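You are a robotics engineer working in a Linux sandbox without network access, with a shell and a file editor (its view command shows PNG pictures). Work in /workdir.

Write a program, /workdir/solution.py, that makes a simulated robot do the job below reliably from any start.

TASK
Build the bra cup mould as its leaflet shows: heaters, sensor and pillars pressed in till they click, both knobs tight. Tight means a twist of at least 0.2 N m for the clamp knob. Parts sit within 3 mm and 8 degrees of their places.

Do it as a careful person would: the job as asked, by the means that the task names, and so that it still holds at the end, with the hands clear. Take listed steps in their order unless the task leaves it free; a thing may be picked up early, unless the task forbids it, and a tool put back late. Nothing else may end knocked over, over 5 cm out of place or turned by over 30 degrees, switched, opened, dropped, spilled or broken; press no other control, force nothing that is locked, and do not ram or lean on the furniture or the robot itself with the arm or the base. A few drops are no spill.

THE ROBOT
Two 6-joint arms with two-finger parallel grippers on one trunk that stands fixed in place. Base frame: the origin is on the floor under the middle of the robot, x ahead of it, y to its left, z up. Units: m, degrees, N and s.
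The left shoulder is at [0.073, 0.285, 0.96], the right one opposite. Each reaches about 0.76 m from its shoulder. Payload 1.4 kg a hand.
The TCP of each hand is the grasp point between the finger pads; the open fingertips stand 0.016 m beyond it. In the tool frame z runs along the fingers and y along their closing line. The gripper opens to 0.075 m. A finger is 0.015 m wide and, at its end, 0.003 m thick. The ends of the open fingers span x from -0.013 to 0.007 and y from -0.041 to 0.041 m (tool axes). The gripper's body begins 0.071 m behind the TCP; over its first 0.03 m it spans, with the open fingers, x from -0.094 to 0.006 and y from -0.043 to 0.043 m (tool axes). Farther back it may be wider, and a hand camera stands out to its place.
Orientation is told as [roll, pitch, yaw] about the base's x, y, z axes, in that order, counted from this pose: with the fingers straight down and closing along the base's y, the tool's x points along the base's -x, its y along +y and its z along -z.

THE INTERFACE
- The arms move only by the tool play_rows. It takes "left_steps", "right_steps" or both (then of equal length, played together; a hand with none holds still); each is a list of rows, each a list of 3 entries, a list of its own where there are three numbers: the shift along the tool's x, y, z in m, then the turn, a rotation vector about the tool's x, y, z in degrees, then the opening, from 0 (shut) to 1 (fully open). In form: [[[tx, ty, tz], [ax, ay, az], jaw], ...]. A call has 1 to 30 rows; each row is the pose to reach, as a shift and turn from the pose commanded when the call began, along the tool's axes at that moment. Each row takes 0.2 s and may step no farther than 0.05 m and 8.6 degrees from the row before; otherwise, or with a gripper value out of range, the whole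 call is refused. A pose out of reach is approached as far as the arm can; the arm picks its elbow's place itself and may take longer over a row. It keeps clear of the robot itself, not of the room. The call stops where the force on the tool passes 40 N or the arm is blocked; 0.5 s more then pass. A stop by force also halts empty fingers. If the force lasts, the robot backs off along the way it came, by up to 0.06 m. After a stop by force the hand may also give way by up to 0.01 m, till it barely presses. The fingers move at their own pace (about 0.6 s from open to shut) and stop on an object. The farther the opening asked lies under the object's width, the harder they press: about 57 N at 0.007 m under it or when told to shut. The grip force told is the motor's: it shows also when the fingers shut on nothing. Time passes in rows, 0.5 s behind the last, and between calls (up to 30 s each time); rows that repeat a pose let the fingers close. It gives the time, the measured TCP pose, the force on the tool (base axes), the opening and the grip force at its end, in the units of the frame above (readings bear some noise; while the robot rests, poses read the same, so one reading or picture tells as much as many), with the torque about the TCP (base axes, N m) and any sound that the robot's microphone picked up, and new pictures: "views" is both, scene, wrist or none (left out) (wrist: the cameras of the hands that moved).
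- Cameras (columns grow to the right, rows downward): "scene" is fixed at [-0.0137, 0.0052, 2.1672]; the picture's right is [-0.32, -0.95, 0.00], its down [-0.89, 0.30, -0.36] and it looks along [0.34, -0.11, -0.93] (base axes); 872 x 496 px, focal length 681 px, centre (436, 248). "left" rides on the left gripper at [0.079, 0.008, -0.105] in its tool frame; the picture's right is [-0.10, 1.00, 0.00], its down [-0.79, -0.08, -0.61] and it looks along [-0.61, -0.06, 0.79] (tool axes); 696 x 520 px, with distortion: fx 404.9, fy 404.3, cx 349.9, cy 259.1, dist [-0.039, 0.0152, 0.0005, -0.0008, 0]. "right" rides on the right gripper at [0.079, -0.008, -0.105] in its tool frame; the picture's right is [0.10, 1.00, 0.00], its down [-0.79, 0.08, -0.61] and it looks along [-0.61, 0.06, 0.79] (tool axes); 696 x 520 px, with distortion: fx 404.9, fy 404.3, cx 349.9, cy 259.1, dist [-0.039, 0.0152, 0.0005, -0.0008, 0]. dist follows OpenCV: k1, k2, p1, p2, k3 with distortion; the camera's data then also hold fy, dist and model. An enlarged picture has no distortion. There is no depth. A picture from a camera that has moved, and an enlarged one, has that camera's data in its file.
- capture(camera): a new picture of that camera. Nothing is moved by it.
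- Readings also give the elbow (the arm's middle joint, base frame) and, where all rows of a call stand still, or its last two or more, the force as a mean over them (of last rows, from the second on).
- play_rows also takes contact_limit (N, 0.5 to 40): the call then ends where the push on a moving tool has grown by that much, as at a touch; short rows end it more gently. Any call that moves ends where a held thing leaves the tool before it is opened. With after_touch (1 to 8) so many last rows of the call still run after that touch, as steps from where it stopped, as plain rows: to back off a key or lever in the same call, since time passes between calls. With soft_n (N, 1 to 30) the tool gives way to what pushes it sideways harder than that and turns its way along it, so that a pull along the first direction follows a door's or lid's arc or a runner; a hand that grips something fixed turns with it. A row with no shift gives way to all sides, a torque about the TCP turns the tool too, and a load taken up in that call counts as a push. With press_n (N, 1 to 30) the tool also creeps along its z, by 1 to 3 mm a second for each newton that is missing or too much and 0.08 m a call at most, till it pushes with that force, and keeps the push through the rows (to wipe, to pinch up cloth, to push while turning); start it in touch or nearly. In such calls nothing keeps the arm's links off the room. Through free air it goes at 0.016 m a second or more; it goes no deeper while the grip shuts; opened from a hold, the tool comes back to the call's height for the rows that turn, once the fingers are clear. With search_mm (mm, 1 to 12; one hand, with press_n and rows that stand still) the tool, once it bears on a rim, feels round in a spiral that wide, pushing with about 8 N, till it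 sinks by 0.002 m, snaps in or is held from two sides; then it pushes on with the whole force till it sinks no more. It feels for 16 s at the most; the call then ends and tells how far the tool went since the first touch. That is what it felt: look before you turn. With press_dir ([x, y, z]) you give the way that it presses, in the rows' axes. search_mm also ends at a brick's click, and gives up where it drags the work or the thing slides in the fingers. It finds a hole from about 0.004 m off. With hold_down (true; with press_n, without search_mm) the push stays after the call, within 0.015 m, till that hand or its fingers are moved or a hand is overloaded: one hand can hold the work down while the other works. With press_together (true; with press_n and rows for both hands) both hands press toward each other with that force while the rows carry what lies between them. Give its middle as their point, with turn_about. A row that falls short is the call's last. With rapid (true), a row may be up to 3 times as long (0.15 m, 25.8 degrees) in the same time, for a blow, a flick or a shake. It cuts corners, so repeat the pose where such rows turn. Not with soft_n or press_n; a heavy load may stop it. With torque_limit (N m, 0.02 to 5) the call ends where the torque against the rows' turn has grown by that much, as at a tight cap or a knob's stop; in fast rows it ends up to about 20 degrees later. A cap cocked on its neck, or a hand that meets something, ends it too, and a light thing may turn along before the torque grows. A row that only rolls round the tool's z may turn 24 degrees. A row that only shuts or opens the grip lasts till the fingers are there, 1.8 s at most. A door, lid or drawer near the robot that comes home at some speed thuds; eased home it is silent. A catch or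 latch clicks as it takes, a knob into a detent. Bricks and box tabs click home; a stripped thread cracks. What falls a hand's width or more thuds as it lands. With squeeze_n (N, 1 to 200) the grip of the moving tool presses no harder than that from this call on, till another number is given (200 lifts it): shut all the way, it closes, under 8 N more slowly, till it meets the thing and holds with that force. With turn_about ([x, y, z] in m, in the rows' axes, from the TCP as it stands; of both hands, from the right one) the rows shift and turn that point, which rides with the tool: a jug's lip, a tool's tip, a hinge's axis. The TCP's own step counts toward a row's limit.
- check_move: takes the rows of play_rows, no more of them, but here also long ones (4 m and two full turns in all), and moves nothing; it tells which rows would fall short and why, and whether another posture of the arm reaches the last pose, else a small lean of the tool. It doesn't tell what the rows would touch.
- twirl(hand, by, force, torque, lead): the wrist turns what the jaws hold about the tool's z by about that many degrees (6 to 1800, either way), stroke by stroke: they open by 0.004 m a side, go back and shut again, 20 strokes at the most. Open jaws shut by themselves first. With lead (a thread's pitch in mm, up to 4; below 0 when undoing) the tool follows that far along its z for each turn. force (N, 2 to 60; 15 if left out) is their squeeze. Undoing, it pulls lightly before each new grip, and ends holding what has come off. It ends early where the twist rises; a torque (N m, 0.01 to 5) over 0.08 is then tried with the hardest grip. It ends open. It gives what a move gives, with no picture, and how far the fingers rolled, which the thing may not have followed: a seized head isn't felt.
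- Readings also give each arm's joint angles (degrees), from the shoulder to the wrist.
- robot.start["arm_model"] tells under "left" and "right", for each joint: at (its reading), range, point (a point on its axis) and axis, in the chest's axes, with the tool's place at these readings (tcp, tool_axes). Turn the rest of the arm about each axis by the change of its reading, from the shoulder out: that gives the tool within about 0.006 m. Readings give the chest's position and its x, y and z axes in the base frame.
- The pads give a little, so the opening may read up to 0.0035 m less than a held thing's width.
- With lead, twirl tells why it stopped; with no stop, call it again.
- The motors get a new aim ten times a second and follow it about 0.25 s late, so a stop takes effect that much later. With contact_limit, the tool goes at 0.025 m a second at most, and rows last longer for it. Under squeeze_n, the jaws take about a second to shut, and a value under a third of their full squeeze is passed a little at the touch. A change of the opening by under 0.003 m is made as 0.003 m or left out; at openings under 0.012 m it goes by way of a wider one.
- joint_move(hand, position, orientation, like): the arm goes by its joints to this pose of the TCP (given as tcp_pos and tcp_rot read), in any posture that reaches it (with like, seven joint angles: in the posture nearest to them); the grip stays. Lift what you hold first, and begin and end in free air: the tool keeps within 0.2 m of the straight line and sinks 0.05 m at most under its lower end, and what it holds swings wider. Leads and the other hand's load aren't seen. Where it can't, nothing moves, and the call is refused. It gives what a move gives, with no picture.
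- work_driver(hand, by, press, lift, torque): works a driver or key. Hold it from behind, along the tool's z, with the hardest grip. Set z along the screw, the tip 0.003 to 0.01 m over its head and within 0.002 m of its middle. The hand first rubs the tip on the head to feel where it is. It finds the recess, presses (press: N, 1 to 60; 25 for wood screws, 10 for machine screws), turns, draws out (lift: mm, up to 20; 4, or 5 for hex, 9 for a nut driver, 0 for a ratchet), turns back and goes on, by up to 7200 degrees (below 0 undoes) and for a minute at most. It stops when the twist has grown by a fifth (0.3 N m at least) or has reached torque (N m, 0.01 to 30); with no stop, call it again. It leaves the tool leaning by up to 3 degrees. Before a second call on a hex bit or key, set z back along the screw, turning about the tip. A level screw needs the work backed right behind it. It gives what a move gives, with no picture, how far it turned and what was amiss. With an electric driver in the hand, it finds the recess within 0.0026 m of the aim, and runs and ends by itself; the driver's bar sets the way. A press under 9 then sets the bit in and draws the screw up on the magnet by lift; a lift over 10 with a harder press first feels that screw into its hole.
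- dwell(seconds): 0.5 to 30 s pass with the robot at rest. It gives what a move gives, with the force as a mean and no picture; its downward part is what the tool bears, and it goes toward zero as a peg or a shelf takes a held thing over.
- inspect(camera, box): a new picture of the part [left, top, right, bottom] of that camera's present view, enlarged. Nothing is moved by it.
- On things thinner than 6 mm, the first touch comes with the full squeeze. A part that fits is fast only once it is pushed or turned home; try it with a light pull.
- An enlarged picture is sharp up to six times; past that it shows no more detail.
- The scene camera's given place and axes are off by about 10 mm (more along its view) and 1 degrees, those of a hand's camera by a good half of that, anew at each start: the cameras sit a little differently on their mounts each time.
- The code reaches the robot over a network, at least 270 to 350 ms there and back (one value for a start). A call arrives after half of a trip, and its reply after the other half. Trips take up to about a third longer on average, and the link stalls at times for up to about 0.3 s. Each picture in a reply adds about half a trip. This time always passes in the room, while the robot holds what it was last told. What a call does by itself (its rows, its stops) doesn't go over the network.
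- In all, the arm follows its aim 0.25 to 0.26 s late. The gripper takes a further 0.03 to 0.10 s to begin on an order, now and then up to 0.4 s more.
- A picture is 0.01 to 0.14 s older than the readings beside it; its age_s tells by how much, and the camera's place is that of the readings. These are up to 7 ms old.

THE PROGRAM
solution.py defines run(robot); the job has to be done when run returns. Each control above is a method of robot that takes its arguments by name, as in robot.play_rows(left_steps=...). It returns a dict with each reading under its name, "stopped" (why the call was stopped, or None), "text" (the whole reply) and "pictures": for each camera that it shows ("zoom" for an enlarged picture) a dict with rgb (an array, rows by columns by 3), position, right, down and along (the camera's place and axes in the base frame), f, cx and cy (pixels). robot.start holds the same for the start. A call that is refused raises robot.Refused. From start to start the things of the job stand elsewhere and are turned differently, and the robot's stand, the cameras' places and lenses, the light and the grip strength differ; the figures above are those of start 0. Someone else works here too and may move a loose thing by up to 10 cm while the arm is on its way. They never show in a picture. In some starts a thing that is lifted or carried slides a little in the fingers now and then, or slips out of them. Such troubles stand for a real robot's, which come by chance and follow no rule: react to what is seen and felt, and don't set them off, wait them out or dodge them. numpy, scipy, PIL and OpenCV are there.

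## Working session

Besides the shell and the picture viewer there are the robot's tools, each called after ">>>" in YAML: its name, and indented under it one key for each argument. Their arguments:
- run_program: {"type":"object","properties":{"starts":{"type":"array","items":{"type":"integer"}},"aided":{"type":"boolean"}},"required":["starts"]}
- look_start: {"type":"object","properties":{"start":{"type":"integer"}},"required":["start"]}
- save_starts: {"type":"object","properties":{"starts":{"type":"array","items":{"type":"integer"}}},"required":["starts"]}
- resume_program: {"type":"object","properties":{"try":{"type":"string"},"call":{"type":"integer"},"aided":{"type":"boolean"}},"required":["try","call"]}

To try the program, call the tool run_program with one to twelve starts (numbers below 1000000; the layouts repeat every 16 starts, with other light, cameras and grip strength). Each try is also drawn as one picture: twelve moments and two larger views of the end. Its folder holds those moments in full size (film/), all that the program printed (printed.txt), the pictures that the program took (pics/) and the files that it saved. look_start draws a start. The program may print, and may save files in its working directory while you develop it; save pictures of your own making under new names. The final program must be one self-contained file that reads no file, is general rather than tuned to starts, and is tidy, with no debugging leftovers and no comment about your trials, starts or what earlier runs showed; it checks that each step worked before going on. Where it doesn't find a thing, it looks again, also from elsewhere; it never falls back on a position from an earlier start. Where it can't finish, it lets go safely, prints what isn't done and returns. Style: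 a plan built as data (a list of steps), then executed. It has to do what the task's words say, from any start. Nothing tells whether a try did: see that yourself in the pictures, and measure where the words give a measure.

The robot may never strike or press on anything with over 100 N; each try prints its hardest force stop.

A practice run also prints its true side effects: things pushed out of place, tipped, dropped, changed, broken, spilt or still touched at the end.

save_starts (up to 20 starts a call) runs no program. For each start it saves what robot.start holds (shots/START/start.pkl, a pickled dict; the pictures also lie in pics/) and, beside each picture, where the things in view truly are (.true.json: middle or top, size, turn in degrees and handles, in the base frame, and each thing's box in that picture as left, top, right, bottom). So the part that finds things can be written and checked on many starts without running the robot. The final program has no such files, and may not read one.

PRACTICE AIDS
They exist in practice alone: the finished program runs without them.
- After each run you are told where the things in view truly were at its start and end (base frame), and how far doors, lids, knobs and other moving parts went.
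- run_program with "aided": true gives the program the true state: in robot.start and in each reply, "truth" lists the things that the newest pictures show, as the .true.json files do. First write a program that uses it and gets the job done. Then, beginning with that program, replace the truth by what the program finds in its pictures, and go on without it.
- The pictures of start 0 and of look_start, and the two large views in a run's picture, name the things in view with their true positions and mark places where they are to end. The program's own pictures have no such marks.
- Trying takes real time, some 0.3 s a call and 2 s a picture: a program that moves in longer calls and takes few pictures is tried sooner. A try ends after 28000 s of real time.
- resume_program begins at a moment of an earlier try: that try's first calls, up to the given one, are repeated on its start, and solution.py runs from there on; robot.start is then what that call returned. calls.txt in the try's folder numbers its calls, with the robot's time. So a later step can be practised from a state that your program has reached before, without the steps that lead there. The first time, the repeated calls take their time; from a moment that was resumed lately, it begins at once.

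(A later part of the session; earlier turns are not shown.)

```bash
cd /workdir && cat dev/src/30_arm.py dev/src/40_models.py
```

```text
# ------------------------------------------------------------------ the arms

SHOULDER, UPPER_ARM, FOREARM, WRIST, HAND_LENGTH, HAND_OFFSET = 0.02, 0.264, 0.2522, 0.074, 0.1663, 0.044
ELBOW_BEND = 13.76 * DEG
JOINT_RANGE = np.array([[-146, -86.8, 4, -86.8, -86.8, -116.8], [171, 116.8, 174, 86.8, 86.8, 116.8]]) * DEG
STIFFNESS = np.array([80.0, 80.0, 80.0, 10.0, 10.0, 10.0])
FRICTION = np.array([0.24, 0.85, 0.6, 0.4, 0.46, 0.42]) * DEG
AIM_NOISE = 0.35 * DEG
GEAR_GIVE = np.array([0.05, 0.07, 0.03, 0.4, 0.2, 0.0]) * DEG
GEAR_PLAY = np.array([0.2, 0.0, 0.0, 0.08, 0.07, 0.07]) * DEG
PLAY_TORQUE = np.array([0.2, 0.2, 0.2, 0.04, 0.04, 0.04])
LINK_MASSES = np.array([1.24, 0.85, 0.46, 0.35, 0.55])
# How far off may be: the base's place and turn, the joint zeros, the camera's place and turn.
ERROR_SIZES = np.repeat([20 * MM, 1.5 * DEG, 3 * DEG, 3 * DEG, 7 * MM, 0.4 * DEG], 3)
FULL_OPENING = 0.075


def link_frames(q):
    """Frames at the shoulder, the elbow, the two wrist joints and the TCP, in the arm's base."""
    q = np.moveaxis(q, -1, 0)
    shoulder = rot("z", q[0]) @ shift(SHOULDER) @ rot("y", q[1])
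    elbow = shoulder @ shift(z=UPPER_ARM) @ rot("y", q[2] - ELBOW_BEND)
    pitch = elbow @ shift(z=FOREARM) @ rot("y", q[3] + ELBOW_BEND)
    yaw = pitch @ shift(z=WRIST) @ rot("x", q[4])
    return shoulder, elbow, pitch, yaw, yaw @ rot("z", q[5]) @ shift(HAND_OFFSET, 0, HAND_LENGTH)


def forward(q):
    return link_frames(q)[-1]


def backward(T):
    """Joint angles for TCP poses in the arm's base; not a number where out of reach."""
    wrist = (T @ shift(-HAND_OFFSET, 0, -HAND_LENGTH))[..., :3, 3]
    heading = np.arctan2(wrist[..., 1], wrist[..., 0])
    turned = rot("z", -heading) @ T
    pitch = np.arctan2(turned[..., 0, 2], turned[..., 2, 2]) % (2 * np.pi)
    yaw = -np.arcsin(np.clip(turned[..., 1, 2], -1, 1))
    rolled = rot("x", -yaw) @ rot("y", -pitch) @ turned
    out = np.hypot(wrist[..., 0], wrist[..., 1]) - SHOULDER - WRIST * np.sin(pitch)
    up = wrist[..., 2] - WRIST * np.cos(pitch)
    cosine = (out ** 2 + up ** 2 - UPPER_ARM ** 2 - FOREARM ** 2) / (2 * UPPER_ARM * FOREARM)
    bend = np.arccos(np.where(np.abs(cosine) < 1, cosine, np.nan))
    lift = np.arctan2(out, up) - np.arctan2(FOREARM * np.sin(bend), UPPER_ARM + FOREARM * np.cos(bend))
    return np.stack([heading, lift, bend + ELBOW_BEND, pitch - lift - bend - ELBOW_BEND, yaw,
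                     np.arctan2(rolled[..., 1, 0], rolled[..., 0, 0])], -1)


def joint_axes(q):
    """A point on each joint's axis, the axes, and the TCP pose."""
    shoulder, elbow, pitch, yaw, tcp = link_frames(q)
    points = np.array([np.zeros(3)] + [T[:3, 3] for T in (shoulder, elbow, pitch, yaw, yaw)])
    return points, np.array([Z, shoulder[:3, 1], elbow[:3, 1], pitch[:3, 1], yaw[:3, 0], yaw[:3, 2]]), tcp


def jacobian(q):
    points, axes, tcp = joint_axes(q)
    return np.c_[np.cross(axes, tcp[:3, 3] - points), axes].T


def holding_torque(q):
    """The torques with which the motors bear the arm's own weight."""
    p, axes, tcp = joint_axes(q)
    centres = np.array([(p[1] + p[2]) / 2, 0.45 * p[2] + 0.55 * p[3], 0.2 * p[3] + 0.8 * p[4], p[4],
                        p[4] + tcp[:3, :3] @ [0.005, 0, 0.085]])
    arms = np.cross(centres[None] - p[:, None], 9.81 * Z) * LINK_MASSES[:, None]
    return np.triu(np.einsum("jmk,jk->jm", arms, axes), -1).sum(1)


def gear_slip(q, command):
    """How far the links trail what the motors read."""
    torque = STIFFNESS * (command - q) + holding_torque(q)
    return GEAR_GIVE * torque + GEAR_PLAY * np.tanh(torque / PLAY_TORQUE)


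class Arm:
    """One arm: its calibrated kinematics, and moves that allow for its friction and softness.

    Joint angles are those of the links; only `motors` and `command` are as the motors read them.
    """

    def __init__(self, robot, side):
        self.robot, self.side = robot, side
        self.sign = 1 if side == "right" else -1
        self.mirror = np.array([self.sign, 1, 1, 1, self.sign, self.sign])
        self.limits = np.sort(JOINT_RANGE * self.mirror, 0)
        self.given_base = shift(0.06, -0.3 * self.sign, 0.96)
        self.errors, self.views = np.zeros(18), []
        self.read(robot.start)
        self.given_mount = inverse(self.given_base @ forward(self.motors)) @ given_place(robot.start["pictures"][side])
        self.command = self.motors.copy()
        self.opening = FULL_OPENING
        self.lags = np.array([-FRICTION, FRICTION])
        self.rising = np.ones(6, bool)
        self.held = self.grasp = None
        self.loaded = self.lost = False
        self.heard = ""

    def read(self, reply):
        angles = np.delete(reply[self.side + "_joint angles"], 2) - np.array([0, 0, 0, 0, 90, 0])
        axes = Rotation.from_euler("xyz", reply[self.side + "_tcp_rot"], degrees=True).as_matrix()
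        tcp = pose(reply[self.side + "_tcp_pos"], axes) @ rot("y", np.pi)
        self.motors = np.nanmean([angles * DEG * self.mirror, backward(inverse(self.given_base) @ tcp)], 0)
        self.width = reply[self.side + "_width"]
        self.reply = reply

    def call(self, control, **arguments):
        try:
            self.read(getattr(self.robot, control)(**arguments))
        except self.robot.Refused as refusal:
            raise Trouble(f"the {self.side} arm refused a move: {refusal}") from refusal
        self.heard += str(self.reply.get("heard") or "")
        return self.reply

    @property
    def base(self):
        return moved(self.given_base, self.errors[:6])

    @property
    def joints(self):
        return self.motors + self.errors[6:12] - gear_slip(self.motors, self.command)

    @property
    def tool(self):
        return self.base @ forward(self.joints)

    @property
    def mount(self):
        return moved(self.given_mount, self.errors[12:])

    def solve(self, T):
        return backward(inverse(self.base) @ T)

    def room(self, q):
        """The least angle left to a joint's limit; below zero where out of reach."""
        motors = q - self.errors[6:12]
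        room = np.minimum(motors - self.limits[0], self.limits[1] - motors)
        room[..., 2] = np.minimum(room[..., 2], np.minimum(q[..., 2], motors[..., 2]) - ELBOW_BEND - 12 * DEG)
        return np.nan_to_num(room.min(-1), nan=-1.0)

    def calibrate(self, place):
        """Refit the arm's errors, given where its camera truly is now."""
        self.views.append((self.motors - gear_slip(self.motors, self.command), place))
        joints, places = map(np.array, zip(*self.views))

        def misfit(sizes):
            errors = sizes * ERROR_SIZES
            camera = moved(self.given_base, errors[:6]) @ forward(joints + errors[6:12]) @ moved(self.given_mount, errors[12:])
            off = difference(camera @ shift(z=0.2), places @ shift(z=0.2))
            return np.r_[(off / np.repeat([0.5 * MM, 0.12 * DEG], 3)).ravel(), sizes]

        self.errors = least_squares(misfit, self.errors / ERROR_SIZES, loss="soft_l1", f_scale=2.0).x * ERROR_SIZES

    def resync(self):
        """Make the commanded pose known again, by an absolute move to where the arm is."""
        T = self.given_base @ forward(self.motors)
        angles = Rotation.from_matrix((T @ rot("y", np.pi))[:3, :3]).as_euler("xyz", degrees=True)
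        command = self.motors.copy()
        self.call("joint_move", hand=self.side, position=T[:3, 3].tolist(), orientation=angles.tolist())
        self.command, self.lost = command, False

    def send(self, commands, **options):
        """Play motor commands as rows, split where they are too long."""
        steps, last = [], self.command
        for command in np.clip(commands, self.limits[0] + 0.3 * DEG, self.limits[1] - 0.3 * DEG):
            command[2] = max(command[2], ELBOW_BEND + 4 * DEG)
            for count in range(1, 80):
                part = np.linspace(last, command, count + 1)
                poses = forward(part)
                twists = difference(poses[1:], poses[:-1])
                if (np.linalg.norm(twists.reshape(-1, 2, 3), axis=2) < [0.045, 8 * DEG]).all():
                    break
            steps += list(part[1:])
            last = command
        while steps:
            count = next(n for n in range(min(30, len(steps)), 0, -1)
                         if np.abs(steps[n - 1] - self.command).sum() < 170 * DEG or n == 1)
            part, steps = np.array(steps[:count]), steps[count:]
            twists = difference(inverse(forward(self.command)) @ forward(part), np.eye(4))
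            rows = [[t[:3].tolist(), (t[3:] / DEG).tolist(), self.opening / FULL_OPENING] for t in twists]
            self.call("play_rows", **{self.side + "_steps": rows}, **options)
            self.command = part[-1]
            if self.reply["stopped"] or "short by" in self.reply["text"]:
                self.command, self.lost = self.motors.copy(), True
                raise Trouble(f"the {self.side} arm was stopped: {self.reply['stopped'] or 'out of reach'}")

    def burden(self, q):
        """The wrench with which the tool bears what it carries."""
        if not self.loaded:
            return np.zeros(6)
        weight = 9.81 * self.held.kind.mass * Z
        lever = forward(q)[:3, :3] @ (inverse(self.grasp.pose) @ shift(z=self.held.kind.middle))[:3, 3]
        return np.r_[weight, np.cross(lever, weight)]

    def follow(self, path, wrench=np.zeros(6), learn=True, **options):
        """Lead the links along joint angles, pushing with a wrench (or one for each point).

        Each motor that has to move is told to go farther by the lag that its friction causes. In free
        air the lag is learnt from where the arm comes to rest.
        """
        last, commands = self.joints, []
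        idle = np.abs(path - last).max(0) < 0.17 * DEG
        for q, push in zip(path, np.broadcast_to(wrench, (len(path), 6))):
            self.rising = np.where(np.abs(q - last) > 0.15 * DEG, q > last, self.rising)
            last = np.where(np.abs(q - last) > 0.15 * DEG, q, last)
            lag = np.where(idle, self.lags.mean(0), np.where(self.rising, self.lags[1], self.lags[0]))
            lag = lag + jacobian(q).T @ (push + self.burden(q)) / STIFFNESS
            commands.append(q - self.errors[6:12] + gear_slip(q, q + lag) + lag)
        self.send(np.array(commands), **options)
        if learn:
            miss = np.clip(path[-1] - self.joints, -2 * DEG, 2 * DEG)
            miss = 0.5 * miss - 0.35 * np.clip(miss, -AIM_NOISE, AIM_NOISE)
            self.lags += miss * np.where([~self.rising, self.rising], 1.0, 0.7)
            middle = np.clip(self.lags.mean(0), -4 * DEG, 4 * DEG)
            half = np.clip((self.lags[1] - self.lags[0]) / 2, 0.5 * FRICTION, 1.6 * FRICTION)
            self.lags = np.array([middle - half, middle + half])

    def reach(self, poses):
        path = self.solve(poses)
        if self.room(path).min() < -0.5 * DEG:
            raise Trouble(f"the {self.side} arm does not reach")
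        return path

    def line(self, T, step=0.015, **options):
        """Move the tool straight to a pose."""
        twist = difference(T, self.tool)
        count = int(max(np.linalg.norm(twist[:3]) / step, np.linalg.norm(twist[3:]) / (5 * DEG))) + 1
        self.follow(self.reach(between(self.tool, T, count)), **options)

    def push(self, poses, forces):
        """Lead the tool through poses where it may touch things, with a force at each."""
        self.follow(self.reach(np.array(poses)), np.c_[forces, np.zeros((len(poses), 3))], learn=False)

    def relax(self):
        """Stop pushing, and bear no load."""
        self.loaded = False
        calm = self.motors + self.lags.mean(0)
        self.send(np.linspace(self.command, calm, 2 + int(np.abs(calm - self.command).max() / (3 * DEG)))[1:])

    def miss(self, T):
        """How far the fingers are from a pose."""
        twist = difference(T, self.tool)
        return np.linalg.norm(twist[:3]) + 0.02 * np.linalg.norm(twist[3:])

    def settle(self, T, tolerance=1.5 * MM, tries=3):
        for _ in range(tries):
            if self.miss(T) < tolerance:
                break
            self.line(T)

    def grip(self, opening, **options):
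        self.opening = float(np.clip(opening, 0, FULL_OPENING))
        self.send(np.array([self.command]), **options)
        return self.width

    def look(self, box=None):
        """A picture of the hand's camera, enlarged where a box is given."""
        if box is None:
            data = self.robot.capture(camera=self.side)["pictures"][self.side]
        else:
            data = self.robot.inspect(camera=self.side, box=[float(v) for v in box])["pictures"]["zoom"]
        return Picture.of(data, self.tool @ self.mount)
# ------------------------------------------------------------------ the parts


def rectangle(x, y, z):
    corners = [(x, y, z), (-x, y, z), (-x, -y, z), (x, -y, z)]
    return list(zip(corners, corners[1:] + corners[:1]))


def slab(x, y, z, holes=(), dark=1):
    """A block from its half sizes and its range in z, with (x, y, radius) holes; all in mm."""
    x, y, z = x * MM, y * MM, np.multiply(z, MM)
    return Shape(box((-x, x), (-y, y), z), [(a * MM, b * MM, z[1], r * MM, dark, 0) for a, b, r in holes],
                 lines=rectangle(x, y, z[1]))


def turned(profile, rings):
    """A round body from its (radius, z) profile and the (radius, z, bevel) rings that show, in mm."""
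    shape = Shape(Solids(), [np.multiply((0, 0, z, r, 0, bevel), MM) for r, z, bevel in rings])
    for (r0, z0), (r1, z1) in itertools.pairwise(np.multiply(profile, MM)):
        if z1 > z0 + 2.5 * MM:
            shape.cones.append((0, 0, z0, r0, z1, r1))
        if z1 > z0:
            steps = np.linspace((r0, z0), (r1, z1), int(abs(r1 - r0) / (4 * MM)) + 2)
            for low, high in itertools.pairwise(steps):
                shape.solids += cylinder(min(low[0], high[0]), (low[1], high[1]))
    return shape


def headed(pin, head):
    """A pin with a head, from their radii in mm."""
    return turned([(pin - 0.7, 0), (pin, 1), (pin, 17), (head, 17), (head, 35.5), (head - 1.4, 37)],
                  [(pin, 0, -0.9), (pin, 17, 0), (head, 17, 0), (head, 37, 1.4)])


@dataclass
class Grasp:
    """The tool's pose on a part, the width held, the opening beforehand and a cost.

    A grasp that is not firm serves only to move a part over the table.
    """
    pose: np.ndarray
    width: float
    opening: float
    cost: float = 0.0
    firm: bool = True


def pinch(at, lean, bite, width, cost=0.0, play=16):
    """Fingers that lean about their closing line and reach past a point by bite; in mm and degrees."""
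    T = at @ tool_axes(0, lean * DEG) @ shift(-1.0 * MM, 0, (bite - 16) * MM)
    return Grasp(T, width * MM, min((width + play) * MM, FULL_OPENING), cost)


def low_bite(depth, tilt):
    """The bite that takes the fingertips' lowest corner a depth below the point, at a tilt."""
    return (depth - 6 * abs(np.sin(tilt * DEG))) / np.cos(tilt * DEG)


def rod_grasps(radius, height, bite, lying_height):
    """Grasps of a round part: from above while it stands, and by the fingertips while it lies."""
    grasps = []
    for play, cost in ((16, 0.0), (9, 0.4)):
        grasps += [pinch(shift(z=height * MM), lean, bite, 2 * radius, cost, play) for lean in (-30, -15, 0, 15, 30, 40, 50, 58)]
        grasps += [pinch(shift(z=lying_height * MM), lean, low_bite(radius - 1.2, abs(lean) - 90), 2 * radius, cost + 0.3, play)
                   for lean in (-115, -90, -65, -45, -37, 56, 70, 90, 115, 143)]
    return grasps


def rest_pose(height, tilt, spot):
    """A part tilted by some degrees, with the point spot of its axis at a height; in mm."""
    return shift(z=height * MM) @ rot("y", tilt * DEG) @ shift(z=-spot * MM)


@dataclass(eq=False)
class Kind:
    """A kind of thing: how it looks, how it may lie about and how it may be held.

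    tint names its colour and size is how wide that shows. rests tell its poses on a level surface, and
    symmetry by how many degrees it may be turned about its axis.
    """
    name: str
    count: int
    shape: Shape
    tint: str
    size: float
    rests: list
    grasps: list = field(default_factory=list)
    squeeze: float = 200
    mass: float = 0.0
    symmetry: int = 15

    @property
    def round(self):
        return self.symmetry < 180

    @property
    def small(self):
        return self.size < 0.03

    @property
    def middle(self):
        return self.rests[0][2] * MM

    @property
    def radius(self):
        return self.shape.solids.halves[:, 0].max()

    @property
    def length(self):
        return np.max(self.shape.solids.poses[:, 2, 3] + self.shape.solids.halves[:, 2])

    @property
    def spread(self):
        """How widely and in what steps its outline is sought round a first guess, in mm."""
        return (32, 4) if not self.tint else (4.5, 2.25) if self.small else (20, 5) if self.round else (72, 8)

    @property
    def spins(self):
        return rot("z", np.arange(0, 360, self.symmetry) * DEG)


PLATE_TOP = TABLE + 21 * MM
FRAME_TOP = PLATE_TOP + 52 * MM
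PILLAR_HOLES = [(62, 122), (62, -122), (-62, 122), (-62, -122)]
HEATER_HOLES = [(66, 64), (66, -64), (-66, 64), (-66, -64)]
DIE_HOLES = [(0, -64), (0, 64)]
SENSOR_HOLES = [(-30, 0)]
STUDS = [(62, 0), (-62, 0)]
PLATE_HOLES = [(*at, radius) for holes, radius in ((PILLAR_HOLES, 6), (HEATER_HOLES, 5.1), (DIE_HOLES, 15.2), (SENSOR_HOLES, 3.1))
               for at in holes]
STUD = turned([(4, 0), (4, 65), (3, 66)], [(4, 66, 1)])
PLATE = Kind("plate", 1, slab(80, 138, (-21, 0), PLATE_HOLES).plus(STUD, (62 * MM, 0, 0)).plus(STUD, (-62 * MM, 0, 0)), "", 0.16,
             [(21, 0, 0)], symmetry=360)
HEATER = Kind("heater", 4, headed(5, 8), "white", 14 * MM,
              [(8, 90, 27), (10, 180, 27)], rod_grasps(8, 29, 6, 27))
SENSOR = Kind("sensor", 1, headed(3, 6.5), "yellow", 12 * MM,
              [(6.5, 90, 27), (10, 180, 27)], rod_grasps(6.5, 29, 6, 27))
PILLAR = Kind("pillar", 4, turned([(4, 0), (6, 2), (6, 83), (4, 85)], [(6, 0, -2), (6, 83, 0), (4, 85, 0)]), "", 12 * MM,
              [(6, 90, 42.5)], rod_grasps(6, 66, 13, 58), mass=0.07)
SPRING = Kind("spring", 4, turned([(10, 0), (10, 46)], [(10, 0, 0), (10, 46, 0), (6.6, 46, 0)]), "blue", 18 * MM,
              [(23, 0, 23), (10, 90, 23)], rod_grasps(10, 35, 9, 30), squeeze=25)
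KNOB = Kind("knob", 2, turned([(9, 0), (9, 4), (14, 4), (14, 14)], [(14, 4, 0), (14, 14, 0), (4.3, 14, 0)]), "black", 22 * MM,
            [(10, 0, 10)], [pinch(shift(z=11 * MM), lean, low_bite(9, lean), 28, cost, play)
                           for play, cost in ((16, 0.0), (9, 0.4)) for lean in (-20, -10, 0, 10, 20, 30, 40, 47, 53)])
DIE = Kind("die", 2, turned([(14.7, 0), (14.7, 11), (26, 14.5), (41, 27.5), (49.5, 41), (52, 56)], [(52, 56, 0), (46.8, 56, 0)]), "steel", 0.07,
           [(30, 0, 28), (40, 0, 28), (31, 22, 28), (30, 43, 28)],
           [pinch(shift(0, side * 48 * MM, 48 * MM) @ rot("x", -side * 10 * DEG), lean, 10, 7, play=20)
            for side in (-1, 1) for lean in range(-10, 51, 10)], mass=0.2)
FRAME_HOLES = [(*at, radius) for holes, radius in ((PILLAR_HOLES, 6.5), (STUDS, 4.9), (DIE_HOLES, 48.4)) for at in holes]
FRAME = Kind("frame", 1, slab(80, 138, (0, 6), FRAME_HOLES, 0).plus(slab(23, 7.5, (6, 28)), (0, 0, 0)), "red", 0.16,
             [(6, 0, 6), (18, 0, 6)],
             [pinch(shift(z=19 * MM) @ rot("z", turn * DEG), lean, low_bite(10, lean), width, cost)
              for turn, width, cost in ((0, 15, 0.0), (90, 46, 0.3)) for lean in range(-30, 51, 10)], mass=0.4, symmetry=180)
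RACK_PILLARS = [(35, y) for y in (100, 50, 0, -50)]
RACK_HOLES = {HEATER: [(-35, y) for y in (100, 50, 0, -50)], SENSOR: [(0, -100)], PILLAR: RACK_PILLARS}
RACK = Kind("rack", 1, slab(60, 125, (-22, 0), [(*at, 6.15) for at in RACK_HOLES[HEATER]] + [(0, -100, 4.1)]), "wood", 0.12,
            [(22, 0, 0)], symmetry=360)
DIE_RACK = Kind("die rack", 1, slab(41, 120, (-22, 0), [(0, -70, 16.5), (0, 70, 16.5)]), "wood", 0.07,
                [(22, 0, 0)], symmetry=360)
# Seats in a host: their places, the height of the part's lowest tip there and how deep it goes, in mm.
SEATS = {(PLATE, HEATER): (HEATER_HOLES, -17, 17), (PLATE, SENSOR): (SENSOR_HOLES, -17, 17),
         (PLATE, PILLAR): (PILLAR_HOLES, -16, 16), (PLATE, DIE): (DIE_HOLES, -10, 10),
         (PLATE, SPRING): (PILLAR_HOLES, 0, 69), (PLATE, FRAME): ([(0, 0)], 46, 23), (PLATE, KNOB): (STUDS, 59.5, 7),
         (RACK, HEATER): (RACK_HOLES[HEATER], -17, 17), (RACK, SENSOR): (RACK_HOLES[SENSOR], -17, 17),
         (RACK, PILLAR): (RACK_PILLARS, -17.5, 17.5), (DIE_RACK, DIE): ([(0, -70), (0, 70)], -10, 10)}
SNAPS = (HEATER, SENSOR, PILLAR)
PARTS = (HEATER, SENSOR, PILLAR, DIE, SPRING, FRAME, KNOB)

# The leaflet stands on the middle of its foot. Its edges and ruled lines run between (y, z) ends, in mm.
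LEAFLET_SETBACK, TABLE_DEPTH = 0.385, 0.595
LEAFLET_LEAN = rot("y", 29.5 * DEG)
LEAFLET_LINES = ([[(y, low), (y, 260)] for y, low in ((-210, 0), (-101, 96), (0, 8), (101, 96), (210, 0))]
                 + [[(-210, z), (210, z)] for z in (0, 96, 185)] + [[(-41, 12), (-41, 80)], [(-41, 80), (-158, 80)]])
LEAFLET = Shape(box((0, 0.15), (-0.21, 0.21), (0, 0.3)).at(LEAFLET_LEAN),
                lines=[apply(LEAFLET_LEAN, np.c_[[0, 0], ends] * MM) for ends in LEAFLET_LINES])
# What stands round the table: other work and a shelf, seen from the plate, and a column at its left end.
NEIGHBOURS = box((-0.4, 0.5), (-1.3, -0.69), (-0.1, 0.19)) + box((0.37, 0.9), (-1.3, 1.0), (-0.1, 0.2))
COLUMN = box((-0.15, 0.5), (0.015, 0.5), (-0.7, 1.2))
WIDE_LEAFLET = box((0, 0.15), (-0.28, 0.28), (0, 0.3)).at(shift(0.11, 0, -0.021) @ LEAFLET_LEAN)
TRUNK = box((-0.3, 0.1), (-0.1, 0.1), (0.0, 1.6)) + cylinder(0.08, (0.9, 1.04), 0.06, 0.3) + cylinder(0.08, (0.9, 1.04), 0.06, -0.3)
```

```bash
cd /workdir && cat dev/src/45_finding.py dev/src/50_motion.py
```

```text
# ------------------------------------------------------------------ finding things

SURE = 1.05  # the merit of a fit above which it hardly ever is a mistake


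def overhead(picture, height, step):
    """Pixels of a grid on a level plane round the picture's middle, and which of them show."""
    middle = picture.on_level(picture.centre * [1, 0.7], height)
    middle = picture.eye + (middle - picture.eye) * min(1.0, 0.5 / np.linalg.norm(middle - picture.eye))
    radius = np.clip(1.1 * np.linalg.norm(middle - picture.eye), 0.15, 0.32)
    x, y = np.meshgrid(*[np.arange(v - radius, v + radius, step) for v in middle[:2]])
    points = np.stack([x, y, np.full(x.shape, height)], -1)
    pixels = picture.project(points)
    steep = picture.eye[2] - height > 0.3 * np.linalg.norm(points - picture.eye, axis=2)
    return points, pixels, picture.sees(pixels) & steep & (picture.sample(picture.clear, pixels) > 0)


def tint_map(tone, shown, tint, table_tone):
    """How much each pixel has of a tint: 1 is just enough."""
    red, green, blue = np.moveaxis(tone - table_tone, -1, 0)
    if tint in ("white", "black"):
        light = (red + green + blue) / 3
        coarse = np.where(shown, light, np.median(light[shown]))[::3, ::3]
        around = cv2.medianBlur(np.clip(128 + 60 * coarse, 0, 255).astype(np.uint8), 15)
        contrast = light - (cv2.resize(around, light.shape[::-1]) - 128.0) / 60
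        colourless = np.abs(red - blue) < 0.25
        return colourless * np.clip(contrast / (0.1 if tint == "white" else -0.4), -1, 2.5)
    return np.clip({"blue": (blue - red) / 0.35,
                    "yellow": (green - blue - np.abs(red - green)) / 0.35,
                    "red": (red - green - np.abs(green - blue)) / 0.2,
                    "steel": np.minimum(blue - red, 0.1) / 0.06,
                    "wood": np.minimum(red - green, green - blue) / 0.07}[tint], 0, 2.5)


def seeds(picture, kind, level, table_tone):
    """Points at which a thing of this kind may show: by its colour, or else all over."""
    step = max(kind.size / 12, 1.2 * MM)
    points, pixels, shown = overhead(picture, level + kind.rests[0][0] * MM, step)
    if not shown.any():
        return np.zeros((0, 3))
    if not kind.tint:
        every = int(0.06 / step)
        return points[::every, ::every][cv2.dilate(shown.astype(np.uint8), disc(every // 3))[::every, ::every] > 0]
    amount = shown * tint_map(picture.sample(picture.tone, pixels), shown, kind.tint, table_tone)
    amount = cv2.GaussianBlur(amount.astype(np.float32), (0, 0), 0.3 * kind.size / step)
    if kind is DIE:
        return points[::7, ::7][amount[::7, ::7] > 0.6]
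    peaks = (amount > 0.7) & (amount >= cv2.dilate(amount, disc(int(0.9 * kind.size / step))))
    return points[peaks][np.argsort(-amount[peaks])]


def slack_of(kind, scale=1.0):
    """How far a thing's pose may be off from where it was thought to lie."""
    if kind is DIE:
        return freedom([4 * scale] * 3, [6 * scale] * 3)
    if kind.round:
        return freedom([3 * scale, 3 * scale, 1.0], [0.5, 0.5, 6 * scale])
    return freedom([4 * scale, 4 * scale, 1.5], [1.5 if kind is FRAME else 0.3] * 2 + [2 * scale])


def rested(kind, T):
    """The pose nearest to T in which a small part lies or stands flat on the table or on the mould."""
    height, tilt, spot = min(kind.rests, key=lambda rest: abs(np.cos(rest[1] * DEG) - T[2, 2]))
    x, y, z = (T @ shift(z=spot * MM))[:3, 3]
    level = min((TABLE, PLATE_TOP, FRAME_TOP), key=lambda level: abs(z - height * MM - level))
    return shift(x, y, level) @ rot("z", np.arctan2(T[1, 2], T[0, 2])) @ rest_pose(height, tilt, spot)


def refit(pictures, kind, start, others, scale=1.0, tries=4):
    """The best of a few fits of a thing that lies near a pose."""
    twists, chance = slack_of(kind, scale), np.random.default_rng(0)
    best = fit_outline(pictures, kind.shape, start, twists, 5 * MM * scale, others)
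    for _ in range(tries - 1):
        nudged = moved(best.pose, twists @ chance.normal(size=6) * [1, 1, kind is DIE, kind is DIE, kind is DIE, 1])
        best = max(best, fit_outline(pictures, kind.shape, nudged, twists, 3 * MM, others), key=lambda fit: fit.support)
    return best


def sightings(picture, kind, level, points, others):
    """Fits of things of a kind that rest on a level near some points, the best first."""
    spread, step = kind.spread
    offsets = np.stack(grid(*[np.arange(-spread, spread + 1e-6, step) * MM] * 2, [0.0]), 1)
    guesses = []
    for pixel in picture.project(points):
        poses = []
        for height, tilt, spot in kind.rests:
            headings = np.arange(0, 360, 4 if not kind.round else 15 if tilt % 180 else 360) * DEG
            place = picture.on_level(pixel, level + height * MM)
            poses += list(shift(*place[:2], level) @ rot("z", headings) @ rest_pose(height, tilt, spot))
        guesses += search_outline([picture], kind.shape, poses, offsets, 0.7 * step * MM, 3)
    guesses.sort(key=lambda guess: -guess[0])
    fits = [fit_outline([picture], kind.shape, T, slack_of(kind), 1.2 * step * MM, others)
            for score, T in guesses[:3 * kind.count + 6] if score > 0.15]
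    return sorted(fits, key=lambda fit: -fit.merit)


@dataclass(eq=False)
class Thing:
    """A thing on the bench. It may sit in a host; it is placed in its seat of the mould, and then done."""
    kind: Kind
    pose: np.ndarray
    merit: float = 0.0
    host: "Thing" = None
    placed: bool = False
    done: bool = False

    @property
    def solids(self):
        return self.kind.shape.solids.at(self.pose)

    @property
    def middle(self):
        return (self.pose @ shift(z=self.kind.middle))[:3, 3]


@dataclass
class Place:
    """Where a thing may be put: its pose, how deep it goes into which host there, and a cost."""
    pose: np.ndarray
    depth: float = 0.0
    host: Thing = None
    cost: float = 0.0

    def tool(self, grasp, height=0.0):
        return raised(self.pose @ grasp.pose, height)
# ------------------------------------------------------------------ moving clear of things

# A finger in slices along the tool's z: from, to, back edge, front edge and thickness, in mm.
FINGER_SLICES = np.array([(16, 11, -4, 7, 3.5), (11, 4, -8, 7, 5), (4, -6, -13, 8, 8), (-6, -18, -20, 9, 11),
                          (-18, -30, -29, 10, 15), (-30, -42, -42, 12, 19), (-42, -51, -64, 13, 22),
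                          (-51, -66, -93, 15, 26)])
FOLDED = np.array([0, -22, 98, 82, 0, 0]) * DEG
FOLDED_ARM = box((-0.16, 0.31), (-0.075, 0.075), (0.09, 0.43))


def hand_solids(opening):
    """Fingers and gripper body in the tool frame."""
    solids = box((-0.094, 0.018), (-0.05, 0.05), (-0.1, -0.066))
    for high, low, back, front, thick in FINGER_SLICES * MM:
        for sense in (-1, 1):
            solids += box((back, front), sorted([sense * opening / 2, sense * (opening / 2 + thick)]), (low, high))
    return solids


def skin(solids, spacing=9 * MM):
    """Points that cover the surface of some solids."""
    points = []
    for T, half, is_round in zip(solids.poses, solids.halves, solids.rounds):
        local = np.stack(grid(*[np.linspace(-1, 1, int(2 * h / spacing) + 2) for h in half]), 1)
        local = local[np.abs(local).max(1) > 0.999]
        if is_round:
            local[:, :2] = unit(local[:, :2]) * np.abs(local[:, :2]).max(1, keepdims=True)
        points.append(apply(T, local * half))
    return np.concatenate(points)


@lru_cache(maxsize=64)
def hand_balls(arm, opening):
    """Balls (x, y, z, radius) in the tool frame that cover the hand and its camera with a margin."""
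    points = np.unique(np.round(skin(hand_solids(opening), 14 * MM) / (2 * MM)), axis=0, return_index=True)[1]
    points = skin(hand_solids(opening), 14 * MM)[points]
    camera = box((-0.01, 0.01), (-0.01, 0.01), (-0.024, 0)).at(arm.given_mount)
    rod = np.linspace(camera.poses[0, :3, 3], [-0.02, 0, -0.122], 9)[1:]
    motor = np.linspace([-HAND_OFFSET, 0, -0.11], [-HAND_OFFSET, 0, -HAND_LENGTH], 4)
    return np.vstack([np.c_[group, np.broadcast_to(radius, len(group))] for group, radius in (
        (points, np.clip(-0.03 * points[:, 2], 0, 3 * MM)), (skin(camera, 0.02), 2.5 * MM), (rod, 0.012), (motor, 0.036))])


def laden_balls(arm, opening):
    """The hand's balls with those of the thing that it holds."""
    if not arm.held:
        return hand_balls(arm, opening)
    load = skin(arm.held.kind.shape.solids.at(inverse(arm.grasp.pose)), max(9 * MM, arm.held.kind.size / 6))
    return np.r_[hand_balls(arm, opening), np.c_[load, np.zeros(len(load))]]


def lowest(arm, q, balls):
    """The height of the lowest of the tool's balls, for each q."""
    tcp = arm.base @ forward(q)
    return np.min(tcp[..., 2, :3] @ balls[:, :3].T - balls[:, 3], -1) + tcp[..., 2, 3]


def clearance(arm, q, solids, balls):
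    """The least gap between the arm with these balls on its tool and the solids, for each q."""
    _, elbow, pitch, yaw, tcp = (arm.base @ T for T in link_frames(q))
    links = np.stack([yaw[:, :3, 3]] + [pitch[:, :3, 3] * (1 - k) + elbow[:, :3, 3] * k for k in (0, 0.2, 0.4, 0.6)], 1)
    points = np.concatenate([apply(tcp, balls[:, :3]), links], 1)
    radii = np.r_[balls[:, 3], np.full(links.shape[1], 0.04)]
    gaps = np.empty(points.shape[:2])
    for group, far in ((radii < 0.01, 0.035), (radii >= 0.01, 0.07)):
        gaps[:, group] = solids.distance(points[:, group], far) - radii[group]
    return gaps.min(1)


def joint_path(corners, stride=0.03):
    """Joint angles through some corners, in even steps that ease off at both ends."""
    weights = np.array([0.55, 0.55, 0.4, 0.3, 0.3, 0.25])
    lengths = np.r_[0, np.cumsum(np.linalg.norm(np.diff(corners, axis=0) * weights, axis=1) + 1e-9)]
    count = int(lengths[-1] / stride) + 2
    even = np.arange(1, count + 1) / count
    along = lengths[-1] * (even - np.sin(2 * np.pi * even) / (2 * np.pi) * min(1.0, 6 / count))
    return np.stack([np.interp(along, lengths, column) for column in np.transpose(corners)], 1)


def route(arm, start, goal, solids, balls, chance):
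    """A joint path that keeps clear, by lifting at the shoulder, folding the arm or swerving on the way."""
    def detours(q):
        lifted = [q - [0, angle * DEG, 0, 0, 0, 0] for angle in (0, 5, 11, 20)]
        return lifted + [q + share * (FOLDED - q) * [0, 1, 1, 1, 1, 0] for share in (0.5, 1.0)]

    ends, ups, downs = np.array([start, goal]), detours(start), detours(goal)
    ways = [[ups[a], downs[b]] for a, b in sorted(itertools.product(range(6), repeat=2), key=sum)]
    ways += [[ups[a], (ups[4] + downs[4]) / 2 + chance.normal(size=6) * 20 * DEG, downs[b] + chance.normal(size=6) * 2 * b * DEG]
             for a, b in chance.integers(6, size=(60, 2))]
    end_gaps, end_heights = clearance(arm, ends, solids, balls) - 2 * MM, lowest(arm, ends, balls) - 3 * MM
    best, best_gap = None, -0.01
    for way in ways:
        corners = np.array([start, *way, goal])
        path = joint_path(corners, 0.014)
        away = np.linalg.norm(forward(path)[:, None, :3, 3] - forward(ends)[:, :3, 3], axis=2)
        gap = (lowest(arm, path, balls) - np.minimum((end_heights + 0.5 * np.maximum(away - 0.02, 0)).min(1), TABLE + 0.07)).min()
        if gap > best_gap and arm.room(corners).min() >= min(0.0, arm.room(ends).min()):
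            gap = min(gap, (clearance(arm, path, solids, balls) - np.minimum((end_gaps + 0.2 * away).min(1), 0.02)).min())
            if gap > best_gap:
                best, best_gap = joint_path(corners), gap
            if gap >= 0:
                break
    return best


def viewpoints(arm, targets, distances, slants, solids, chance):
    """Joint angles, drawn by chance, from which the camera sees a target a little above the fingertips."""
    count = 6000
    heading, spin = chance.uniform(-np.pi, np.pi, (2, count))
    cameras = (shift(*chance.choice(targets, count).T) @ tool_axes(heading, chance.uniform(*slants, count) * DEG, spin)
               @ shift(z=-chance.uniform(*distances, count)) @ rot("x", -14 * DEG))
    q = arm.solve(cameras @ inverse(arm.mount))
    q = q[arm.room(q) > 6 * DEG][:150]
    return q[clearance(arm, q, solids, hand_balls(arm, FULL_OPENING)) > 0.025]
```

```bash
cd /workdir && cat dev/src/60_bench.py
```

```text
# ------------------------------------------------------------------ the bench


class Bench:
    """What is known of the work table, and how the arms move over it and look at it."""

    def __init__(self, robot):
        self.arms = [Arm(robot, side) for side in ("right", "left")]
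        self.mould = self.table = None
        self.front, self.left_end = -0.2, 0.5
        self.leaflet = Solids()
        self.unknown = box((0.22, 1.2), (-1.0, 0.7), (TABLE, 0.85))
        self.things = []
        self.spots = self.bare = None
        self.table_tones = {arm.side: [] for arm in self.arms}
        self.last_pictures = {}
        self.chance = np.random.default_rng(0)

    def loose(self, kind):
        return [thing for thing in self.things if thing.kind is kind and not thing.done]

    def fitted(self, kind):
        return sum(thing.kind is kind and thing.done for thing in self.things)

    @contextlib.contextmanager
    def supposing(self, without=(), more=()):
        """For a while, take it that some things are gone and others are there."""
        things = self.things
        self.things = [thing for thing in things if thing not in without] + list(more)
        try:
            yield
        finally:
            self.things = things

    def guests(self, host):
        return [thing for thing in self.things if thing.host is host]

    def solids(self, without=()):
        """Everything on the table."""
        return sum((thing.solids for thing in self.things if thing not in without and not self.holder(thing)), self.leaflet)

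    def holder(self, thing):
        return next((arm for arm in self.arms if arm.held is thing), None)

    def other(self, arm):
        return self.arms[arm is self.arms[0]]

    def obstacles(self, arm, without=()):
        """All but the table top that this arm has to keep off."""
        edge = min(0.18, self.table[0, 3] + self.front - 0.05) if self.mould else 0.18
        platform = box((-0.2, edge), (-0.47, 0.47), (0.835, 0.9))
        solids = TRUNK + platform + FOLDED_ARM.at(self.other(arm).given_base) + self.unknown + self.solids(without)
        return solids + (NEIGHBOURS + COLUMN.at(shift(0, self.left_end))).at(self.table) if self.mould else solids

    def on_table(self, points, margin=0.0):
        x, y, _ = apply(inverse(self.table), points).T
        return (x > self.front + margin) & (x < self.front + TABLE_DEPTH - margin) & (y > margin - 0.68) & (y < self.left_end - margin)

    def set_pose(self, thing, T):
        """Note a thing's pose; what sits in it goes along."""
        for guest in self.guests(thing):
            guest.pose = T @ inverse(thing.pose) @ guest.pose
        thing.pose = T

    def shape_of(self, host):
        shape = host.kind.shape
        for guest in self.guests(host):
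            shape = shape.plus(guest.kind.shape, (inverse(host.pose) @ guest.pose)[:3, 3])
        return shape

    # ---- moving

    def travel(self, arm, goals, opening=None):
        """Take an arm through free air to the first of some postures that it can get to."""
        self.fold(self.other(arm))
        self.steer(arm, goals, arm.opening if opening is None else opening)

    def fold(self, arm):
        if np.abs(arm.joints - FOLDED).max() > 8 * DEG:
            self.steer(arm, [FOLDED], arm.opening)

    def steer(self, arm, goals, opening):
        balls = laden_balls(arm, max(arm.width, opening))
        for goal in goals[:6]:
            if arm.lost:
                arm.resync()
            path = route(arm, arm.joints, goal, self.obstacles(arm), balls, self.chance)
            if path is not None:
                arm.opening = opening
                try:
                    return arm.follow(path)
                except Trouble:
                    if arm.held:
                        raise
        raise Trouble(f"the {arm.side} arm finds no free way")

    def views_of(self, arm, point, nearest):
        """Postures from which the camera looks down at a point, from about as near as told."""
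        for farther in (0.0, 0.05, 0.1, 0.2):
            q = viewpoints(arm, [point], (nearest, nearest + 0.04 + farther), (0, 45 + 100 * farther), self.obstacles(arm), self.chance)
            if len(q) > 20:
                break
        return q

    def view(self, arm, point, nearest, like):
        """A picture of a point from a steep place, in a posture like the given one."""
        q = self.views_of(arm, point, nearest)
        steep = -(arm.base @ forward(q) @ arm.mount)[:, 2, 2]
        self.travel(arm, q[np.argsort(np.linalg.norm(q - like, axis=1) - 2 * steep)], FULL_OPENING)
        return self.look(arm)

    def look(self, arm, box=None):
        picture = arm.look(box)
        picture.cover(hand_solids(arm.width).at(arm.tool))
        keep(picture, f"p{arm.robot.n}")  # dev
        return picture

    # ---- calibrating on the plate

    def see_plate(self, picture, slack):
        """The plate's pose as its holes show in this picture, or None."""
        holes = np.multiply(PLATE_HOLES, MM)
        T, matched = match_holes(picture, holes, PLATE_TOP, slack, self.mould.pose if self.mould else None)
        if len(matched) < 5:
            return None
        points = np.c_[holes[list(matched), :2], np.zeros(len(matched))]
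        pixels, twists = np.array(list(matched.values())), freedom([30] * 3, [5] * 3)
        amounts = least_squares(lambda a: np.r_[(picture.project(apply(moved(T, twists @ a), points)) - pixels).ravel(), a],
                                np.zeros(6), loss="soft_l1").x
        fit = fit_outline([picture], PLATE.shape, moved(T, twists @ amounts), freedom([5] * 3, [1.5] * 3), 3 * MM)
        return fit.pose if fit.support > 0.55 else None

    def find_plate(self, arm):
        for x, y in ((0.52, -0.07), (0.45, -0.2), (0.62, -0.1), (0.45, 0.05)) * 2:
            q = viewpoints(arm, [(x, y, PLATE_TOP)], (0.38, 0.44), (15, 45), self.obstacles(arm), self.chance)
            if len(q):
                self.travel(arm, q[np.abs(q - arm.joints).sum(1).argsort()])
                picture = self.look(arm)
                T = self.see_plate(picture, 0.2)
                if T is not None:
                    self.mould = Thing(PLATE, flat(T, PLATE_TOP), done=True)
                    self.things.append(self.mould)
                    arm.calibrate(self.mould.pose @ inverse(T) @ picture.place)
                    self.centre_on(arm)
                    return
        raise Trouble("the plate is not in sight")

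    def locate_plate(self, arm):
        """Find the plate anew after it has moved."""
        for attempt in range(4):
            T = self.see_plate(self.view(arm, self.mould.middle, 0.27 + 0.03 * attempt, arm.joints), 0.06)
            if T is not None:
                log("plate", mm(difference(T, self.mould.pose)))  # dev
                return self.set_pose(self.mould, flat(T, PLATE_TOP))
        raise Trouble("the plate is not in sight")

    def centre_on(self, arm):
        """Shift and turn the world frame so that this arm's base lies where the robot tells it."""
        change = flat(arm.given_base) @ inverse(flat(arm.base @ rot("z", arm.errors[6])))
        self.mould.pose = change @ self.mould.pose
        arm.views = [(joints, change @ place) for joints, place in arm.views]
        arm.calibrate(arm.views.pop()[1])
        self.table, self.leaflet = self.mould.pose, WIDE_LEAFLET.at(self.mould.pose)

    def calibrate(self, arm, count=9):
        """Look at the plate from postures that differ much and fit the arm's errors; give the pictures."""
        taken, pictures = [arm.joints], []
        for attempt in range(2 * count):
            q = self.views_of(arm, self.mould.middle, 0.36 - 0.035 * min(len(arm.views), 3))
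            novelty = np.linalg.norm((q[:, None] - taken) * [2, 1, 1, 1, 1, 0.5], axis=2).min(1)
            steep = -(arm.base @ forward(q) @ arm.mount)[:, 2, 2]
            self.travel(arm, q[np.argsort(-novelty if arm.views else 0.3 * np.abs(q[:, 4]) - steep - attempt * novelty)])
            taken.append(arm.joints)
            picture = self.look(arm)
            T = self.see_plate(picture, 0.2 if len(arm.views) < 3 else 0.06)
            log(arm.side, attempt, None if T is None else mm(difference(T, self.mould.pose)))  # dev
            if T is not None:
                arm.calibrate(self.mould.pose @ inverse(T) @ picture.place)
                pictures.append(picture)
                if arm is self.arms[0]:
                    self.centre_on(arm)
            if len(arm.views) >= count:
                break
        if len(pictures) < 5:
            raise Trouble(f"the {arm.side} camera does not make out the plate")
        self.last_pictures[arm.side] = pictures[-1]
        return [Picture(p.rgb, p.f, p.centre, place).cover(p.screen.at(place @ inverse(p.place)))
                for p, (_, place) in zip(pictures, arm.views[-len(pictures):])]

    def find_leaflet(self, pictures):
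        """Place the leaflet, and by it the table's edges."""
        offsets = np.stack(grid(np.arange(-0.05, 0.051, 0.004), np.arange(-0.08, 0.081, 0.005), [0.0]), 1)
        plate = flat(self.mould.pose, TABLE)
        guesses = search_outline(pictures, LEAFLET, plate @ shift(0.148) @ rot("z", np.arange(-10, 11) * DEG), offsets, 3 * MM, 3)
        fit = max((fit_outline(pictures, LEAFLET, T, freedom([3, 3, 1], [0.1, 1, 0.7]), 4 * MM) for _, T in guesses),
                  key=lambda fit: fit.support)
        log("leaflet", fit.support, fit.count, mm(difference(fit.pose, self.mould.pose)))  # dev
        if fit.support > 0.4:
            self.leaflet = LEAFLET.solids.at(flat(fit.pose, TABLE))
        self.front = (inverse(plate) @ fit.pose)[0, 3] - LEAFLET_SETBACK
        spots = np.stack(grid(np.arange(0.1, 1.1, 0.015), np.arange(-1.0, 0.7, 0.015), [TABLE]), 1)
        self.spots = spots[self.on_table(spots, -0.03) & (self.leaflet.distance(spots) > 0.005)]
        self.bare = np.zeros(len(self.spots))

    # ---- finding the parts

    def sight(self, picture, eye, axes):
        """How well a camera like this picture's would show each spot of the table from a place."""
        rays = self.spots + 0.015 * Z - eye
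        length = np.linalg.norm(rays, axis=1)
        pixels = picture.project(picture.eye + rays @ axes @ picture.place[:3, :3].T)
        return (picture.sees(pixels) * picture.sample(picture.open_view, pixels[None])[0]
                * np.clip((-rays[:, 2] / length - 0.35) / 0.35, 0, 1) * np.clip((0.6 - length) / 0.17, 0, 1))

    def scan(self, need, least):
        """Pictures from the places that show most of the spots that need a look."""
        need = need * (self.solids().distance(self.spots + 0.01 * Z) > 0)
        arm = max(self.arms, key=lambda arm: np.abs(arm.joints - FOLDED).max())
        for _ in range(24):
            options = []
            for hand in (arm, self.other(arm)) if need.max() > 0.3 else ():
                q = viewpoints(hand, self.spots[need > 0.3], (0.3, 0.45), (0, 48), self.obstacles(hand), self.chance)
                for joints, camera in zip(q, hand.base @ forward(q) @ hand.mount):
                    gain = np.minimum(need, self.sight(self.last_pictures[hand.side], camera[:3, 3], camera[:3, :3])).sum()
                    options.append((gain / (1 + 0.08 * np.abs(joints - hand.joints).sum() + 0.6 * (hand is not arm)), hand, joints))
            if not options or max(option[0] for option in options) < least:
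                return
            options.sort(key=lambda option: -option[0])
            arm = options[0][1]
            self.travel(arm, [joints for _, hand, joints in options if hand is arm], FULL_OPENING)
            picture = self.look(arm)
            shown = self.sight(picture, picture.eye, picture.place[:3, :3])
            hidden = self.solids().hide(self.spots + 0.01 * Z, picture.eye)
            need = np.maximum(0, need - shown * np.where(hidden, 0.4, 1.0))
            self.note_table(picture, arm, (shown > 0) & ~hidden)
            yield picture, arm

    def note_table(self, picture, arm, shown):
        """Learn the table's colour, and which of its spots are bare."""
        tones = picture.sample(picture.tone, picture.project(self.spots)[None])[0]
        self.table_tones[arm.side].extend(tones[shown & self.on_table(self.spots, 0.02) & (np.ptp(tones, axis=1) < 0.35)])
        hue = np.ptp(tones - np.median(self.table_tones[arm.side], 0), axis=1)
        self.bare += shown * np.where(hue < 0.12, 1.0, -1.0)

    def detect(self, picture, arm, kind, level=TABLE):
        """Note the things of a kind that a picture shows on a level."""
        others = self.solids(self.loose(kind) + (self.loose(DIE_RACK) if kind is DIE else self.loose(DIE) * (kind is DIE_RACK)))
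        points = seeds(picture, kind, level, np.median(self.table_tones[arm.side], 0))
        points = points[self.on_table(points, -0.04) & (others.distance(points) > 2 * MM)]
        points = points[~others.hide(points, picture.eye)]
        if level > TABLE:
            points = points[others.distance(points * [1, 1, 0] + level * Z) < 2 * MM]
        for fit in sightings(picture, kind, level, points[:15] if kind.tint and kind is not DIE else points, others):
            thing = Thing(kind, rested(kind, fit.pose) if kind.small else fit.pose, fit.merit)
            hull = np.r_[skin(thing.solids), [thing.middle]]
            twins = [twin for twin in self.loose(kind) if twin.solids.distance(hull).min() < -1.5 * MM
                     or np.linalg.norm(twin.middle - thing.middle) < 0.7 * kind.size]
            if (fit.support > 0.55 and fit.count > 20 and np.mean(others.distance(hull) < -3 * MM) < 0.02
                    and all(twin.merit < fit.merit and not twin.host for twin in twins)):
                self.things = [other for other in self.things if other not in twins] + [thing]

    def surroundings(self, thing):
        """What may hide a thing in a picture."""
        return self.solids([thing] + (self.loose(DIE_RACK) if thing.kind is DIE else []))

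    def place_host(self, host, picture, others=None):
        """Correct the pose of the plate or a rack by a picture; tell whether it shows there."""
        fit = fit_outline([picture], self.shape_of(host), host.pose, freedom([3, 3, 1.5], [0.2, 0.2, 0.8]), 6 * MM,
                          self.solids([host] + self.guests(host)) + (others or Solids()))
        log("host", host.kind.name, round(fit.support, 2), fit.count, mm(difference(fit.pose, host.pose)))  # dev
        if fit.support > 0.45:
            self.set_pose(host, fit.pose)
        return fit.support > 0.45

    def recheck(self, thing, pictures):
        """Correct a thing's pose by close pictures; tell whether the last one shows it there."""
        kind, others, picture = thing.kind, self.surroundings(thing), pictures[-1]
        if kind is PLATE:
            return self.place_host(thing, picture)
        if thing.host:
            self.place_host(thing.host, picture)
            fit = fit_outline(pictures[-1:], kind.shape, thing.pose, freedom([1.5, 1.5, 0.5], [0.5] * 3), 3 * MM, others)
        else:
            fit = refit(pictures, kind, thing.pose, others)
            level = min((TABLE, PLATE_TOP, FRAME_TOP), key=lambda level: abs(skin(thing.solids)[:, 2].min() - level)) if kind.small else TABLE
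            for guess in sightings(picture, kind, level, thing.middle[None], others)[:3] if kind.round else ():
                rival = refit(pictures, kind, guess.pose, others, tries=1)
                if rival.merit > 1.15 * fit.merit:
                    fit = rival
        last = fit_outline([picture], kind.shape, fit.pose, 0.3 * slack_of(kind), 2 * MM, others)
        log("recheck", kind.name, round(fit.support, 2), round(last.support, 2), last.count, mm(difference(fit.pose, thing.pose)))  # dev
        shows = last.support > (0.5 if len(pictures) == 1 else 0.33)
        if shows:
            thing.merit = max(thing.merit, 1.01 * SURE)
            thing.pose = rested(kind, fit.pose) if kind.small and not thing.host else fit.pose
        return shows

    def missing(self, kind):
        return kind.count - sum(thing.kind is kind and (thing.done or thing.merit > SURE) for thing in self.things)

    def survey(self):
        """Look over the whole table, and again while something is missing."""
        kinds = (RACK, FRAME, DIE, DIE_RACK, SPRING, KNOB, SENSOR, HEATER)
        for again in range(3):
            need = np.ones(len(self.spots))
            views = list(self.scan(need, 6 + 10 * again))
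            for kind in kinds:
                for picture, arm in views if self.missing(kind) > 0 else ():
                    self.detect(picture, arm, kind)
                found = sorted(self.loose(kind), key=lambda thing: -thing.merit)
                self.things = [thing for thing in self.things if thing not in found[kind.count + kind.round:]]
                if found and not kind.round:
                    found[0].pose = refit([p for p, _ in views], kind, found[0].pose, self.solids(found)).pose
                if kind is RACK and found and not self.guests(found[0]):
                    self.things += [Thing(PILLAR, place.pose, 2 * SURE, found[0]) for place in self.seats(found[0], PILLAR)]
            log("survey", len(views), [(t.kind.name, round(t.merit, 2), (t.middle / MM).round()) for t in self.things])  # dev
            if all(self.missing(kind) <= 0 for kind in kinds if kind is not DIE_RACK):
                break
        self.unknown = Solids()
        for thing in self.loose(FRAME) + self.loose(DIE):
            self.left_end = max(self.left_end, apply(inverse(self.table), skin(thing.solids))[:, 1].max())

    def search(self, kind, near):
        """Look for a thing that is not where it was: first round that place, then all over."""
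        distance = np.linalg.norm(self.spots[:, :2] - near[:2], axis=1)
        for need, least in ((1.0 * (distance < 0.15), 2), (np.ones(len(distance)), 8), (1.0 * (distance < 0.25), 2)):
            for picture, arm in self.scan(need, least):
                for level in (TABLE, PLATE_TOP, FRAME_TOP)[:2 + self.fitted(FRAME)]:
                    self.detect(picture, arm, kind, level)
                    if self.missing(kind) <= 0:
                        return

    def seats(self, host, kind):
        """The host's seats for a kind that are still free."""
        places, height, depth = SEATS[host.kind, kind]
        seats = [Place(host.pose @ shift(x * MM, y * MM, height * MM), depth * MM, host) for x, y in places]
        taken = [guest for guest in self.guests(host) if guest.kind is kind or host is not self.mould]
        return [seat for seat in seats if all(np.linalg.norm((guest.pose - seat.pose)[:2, 3]) > 0.01 for guest in taken)]
```

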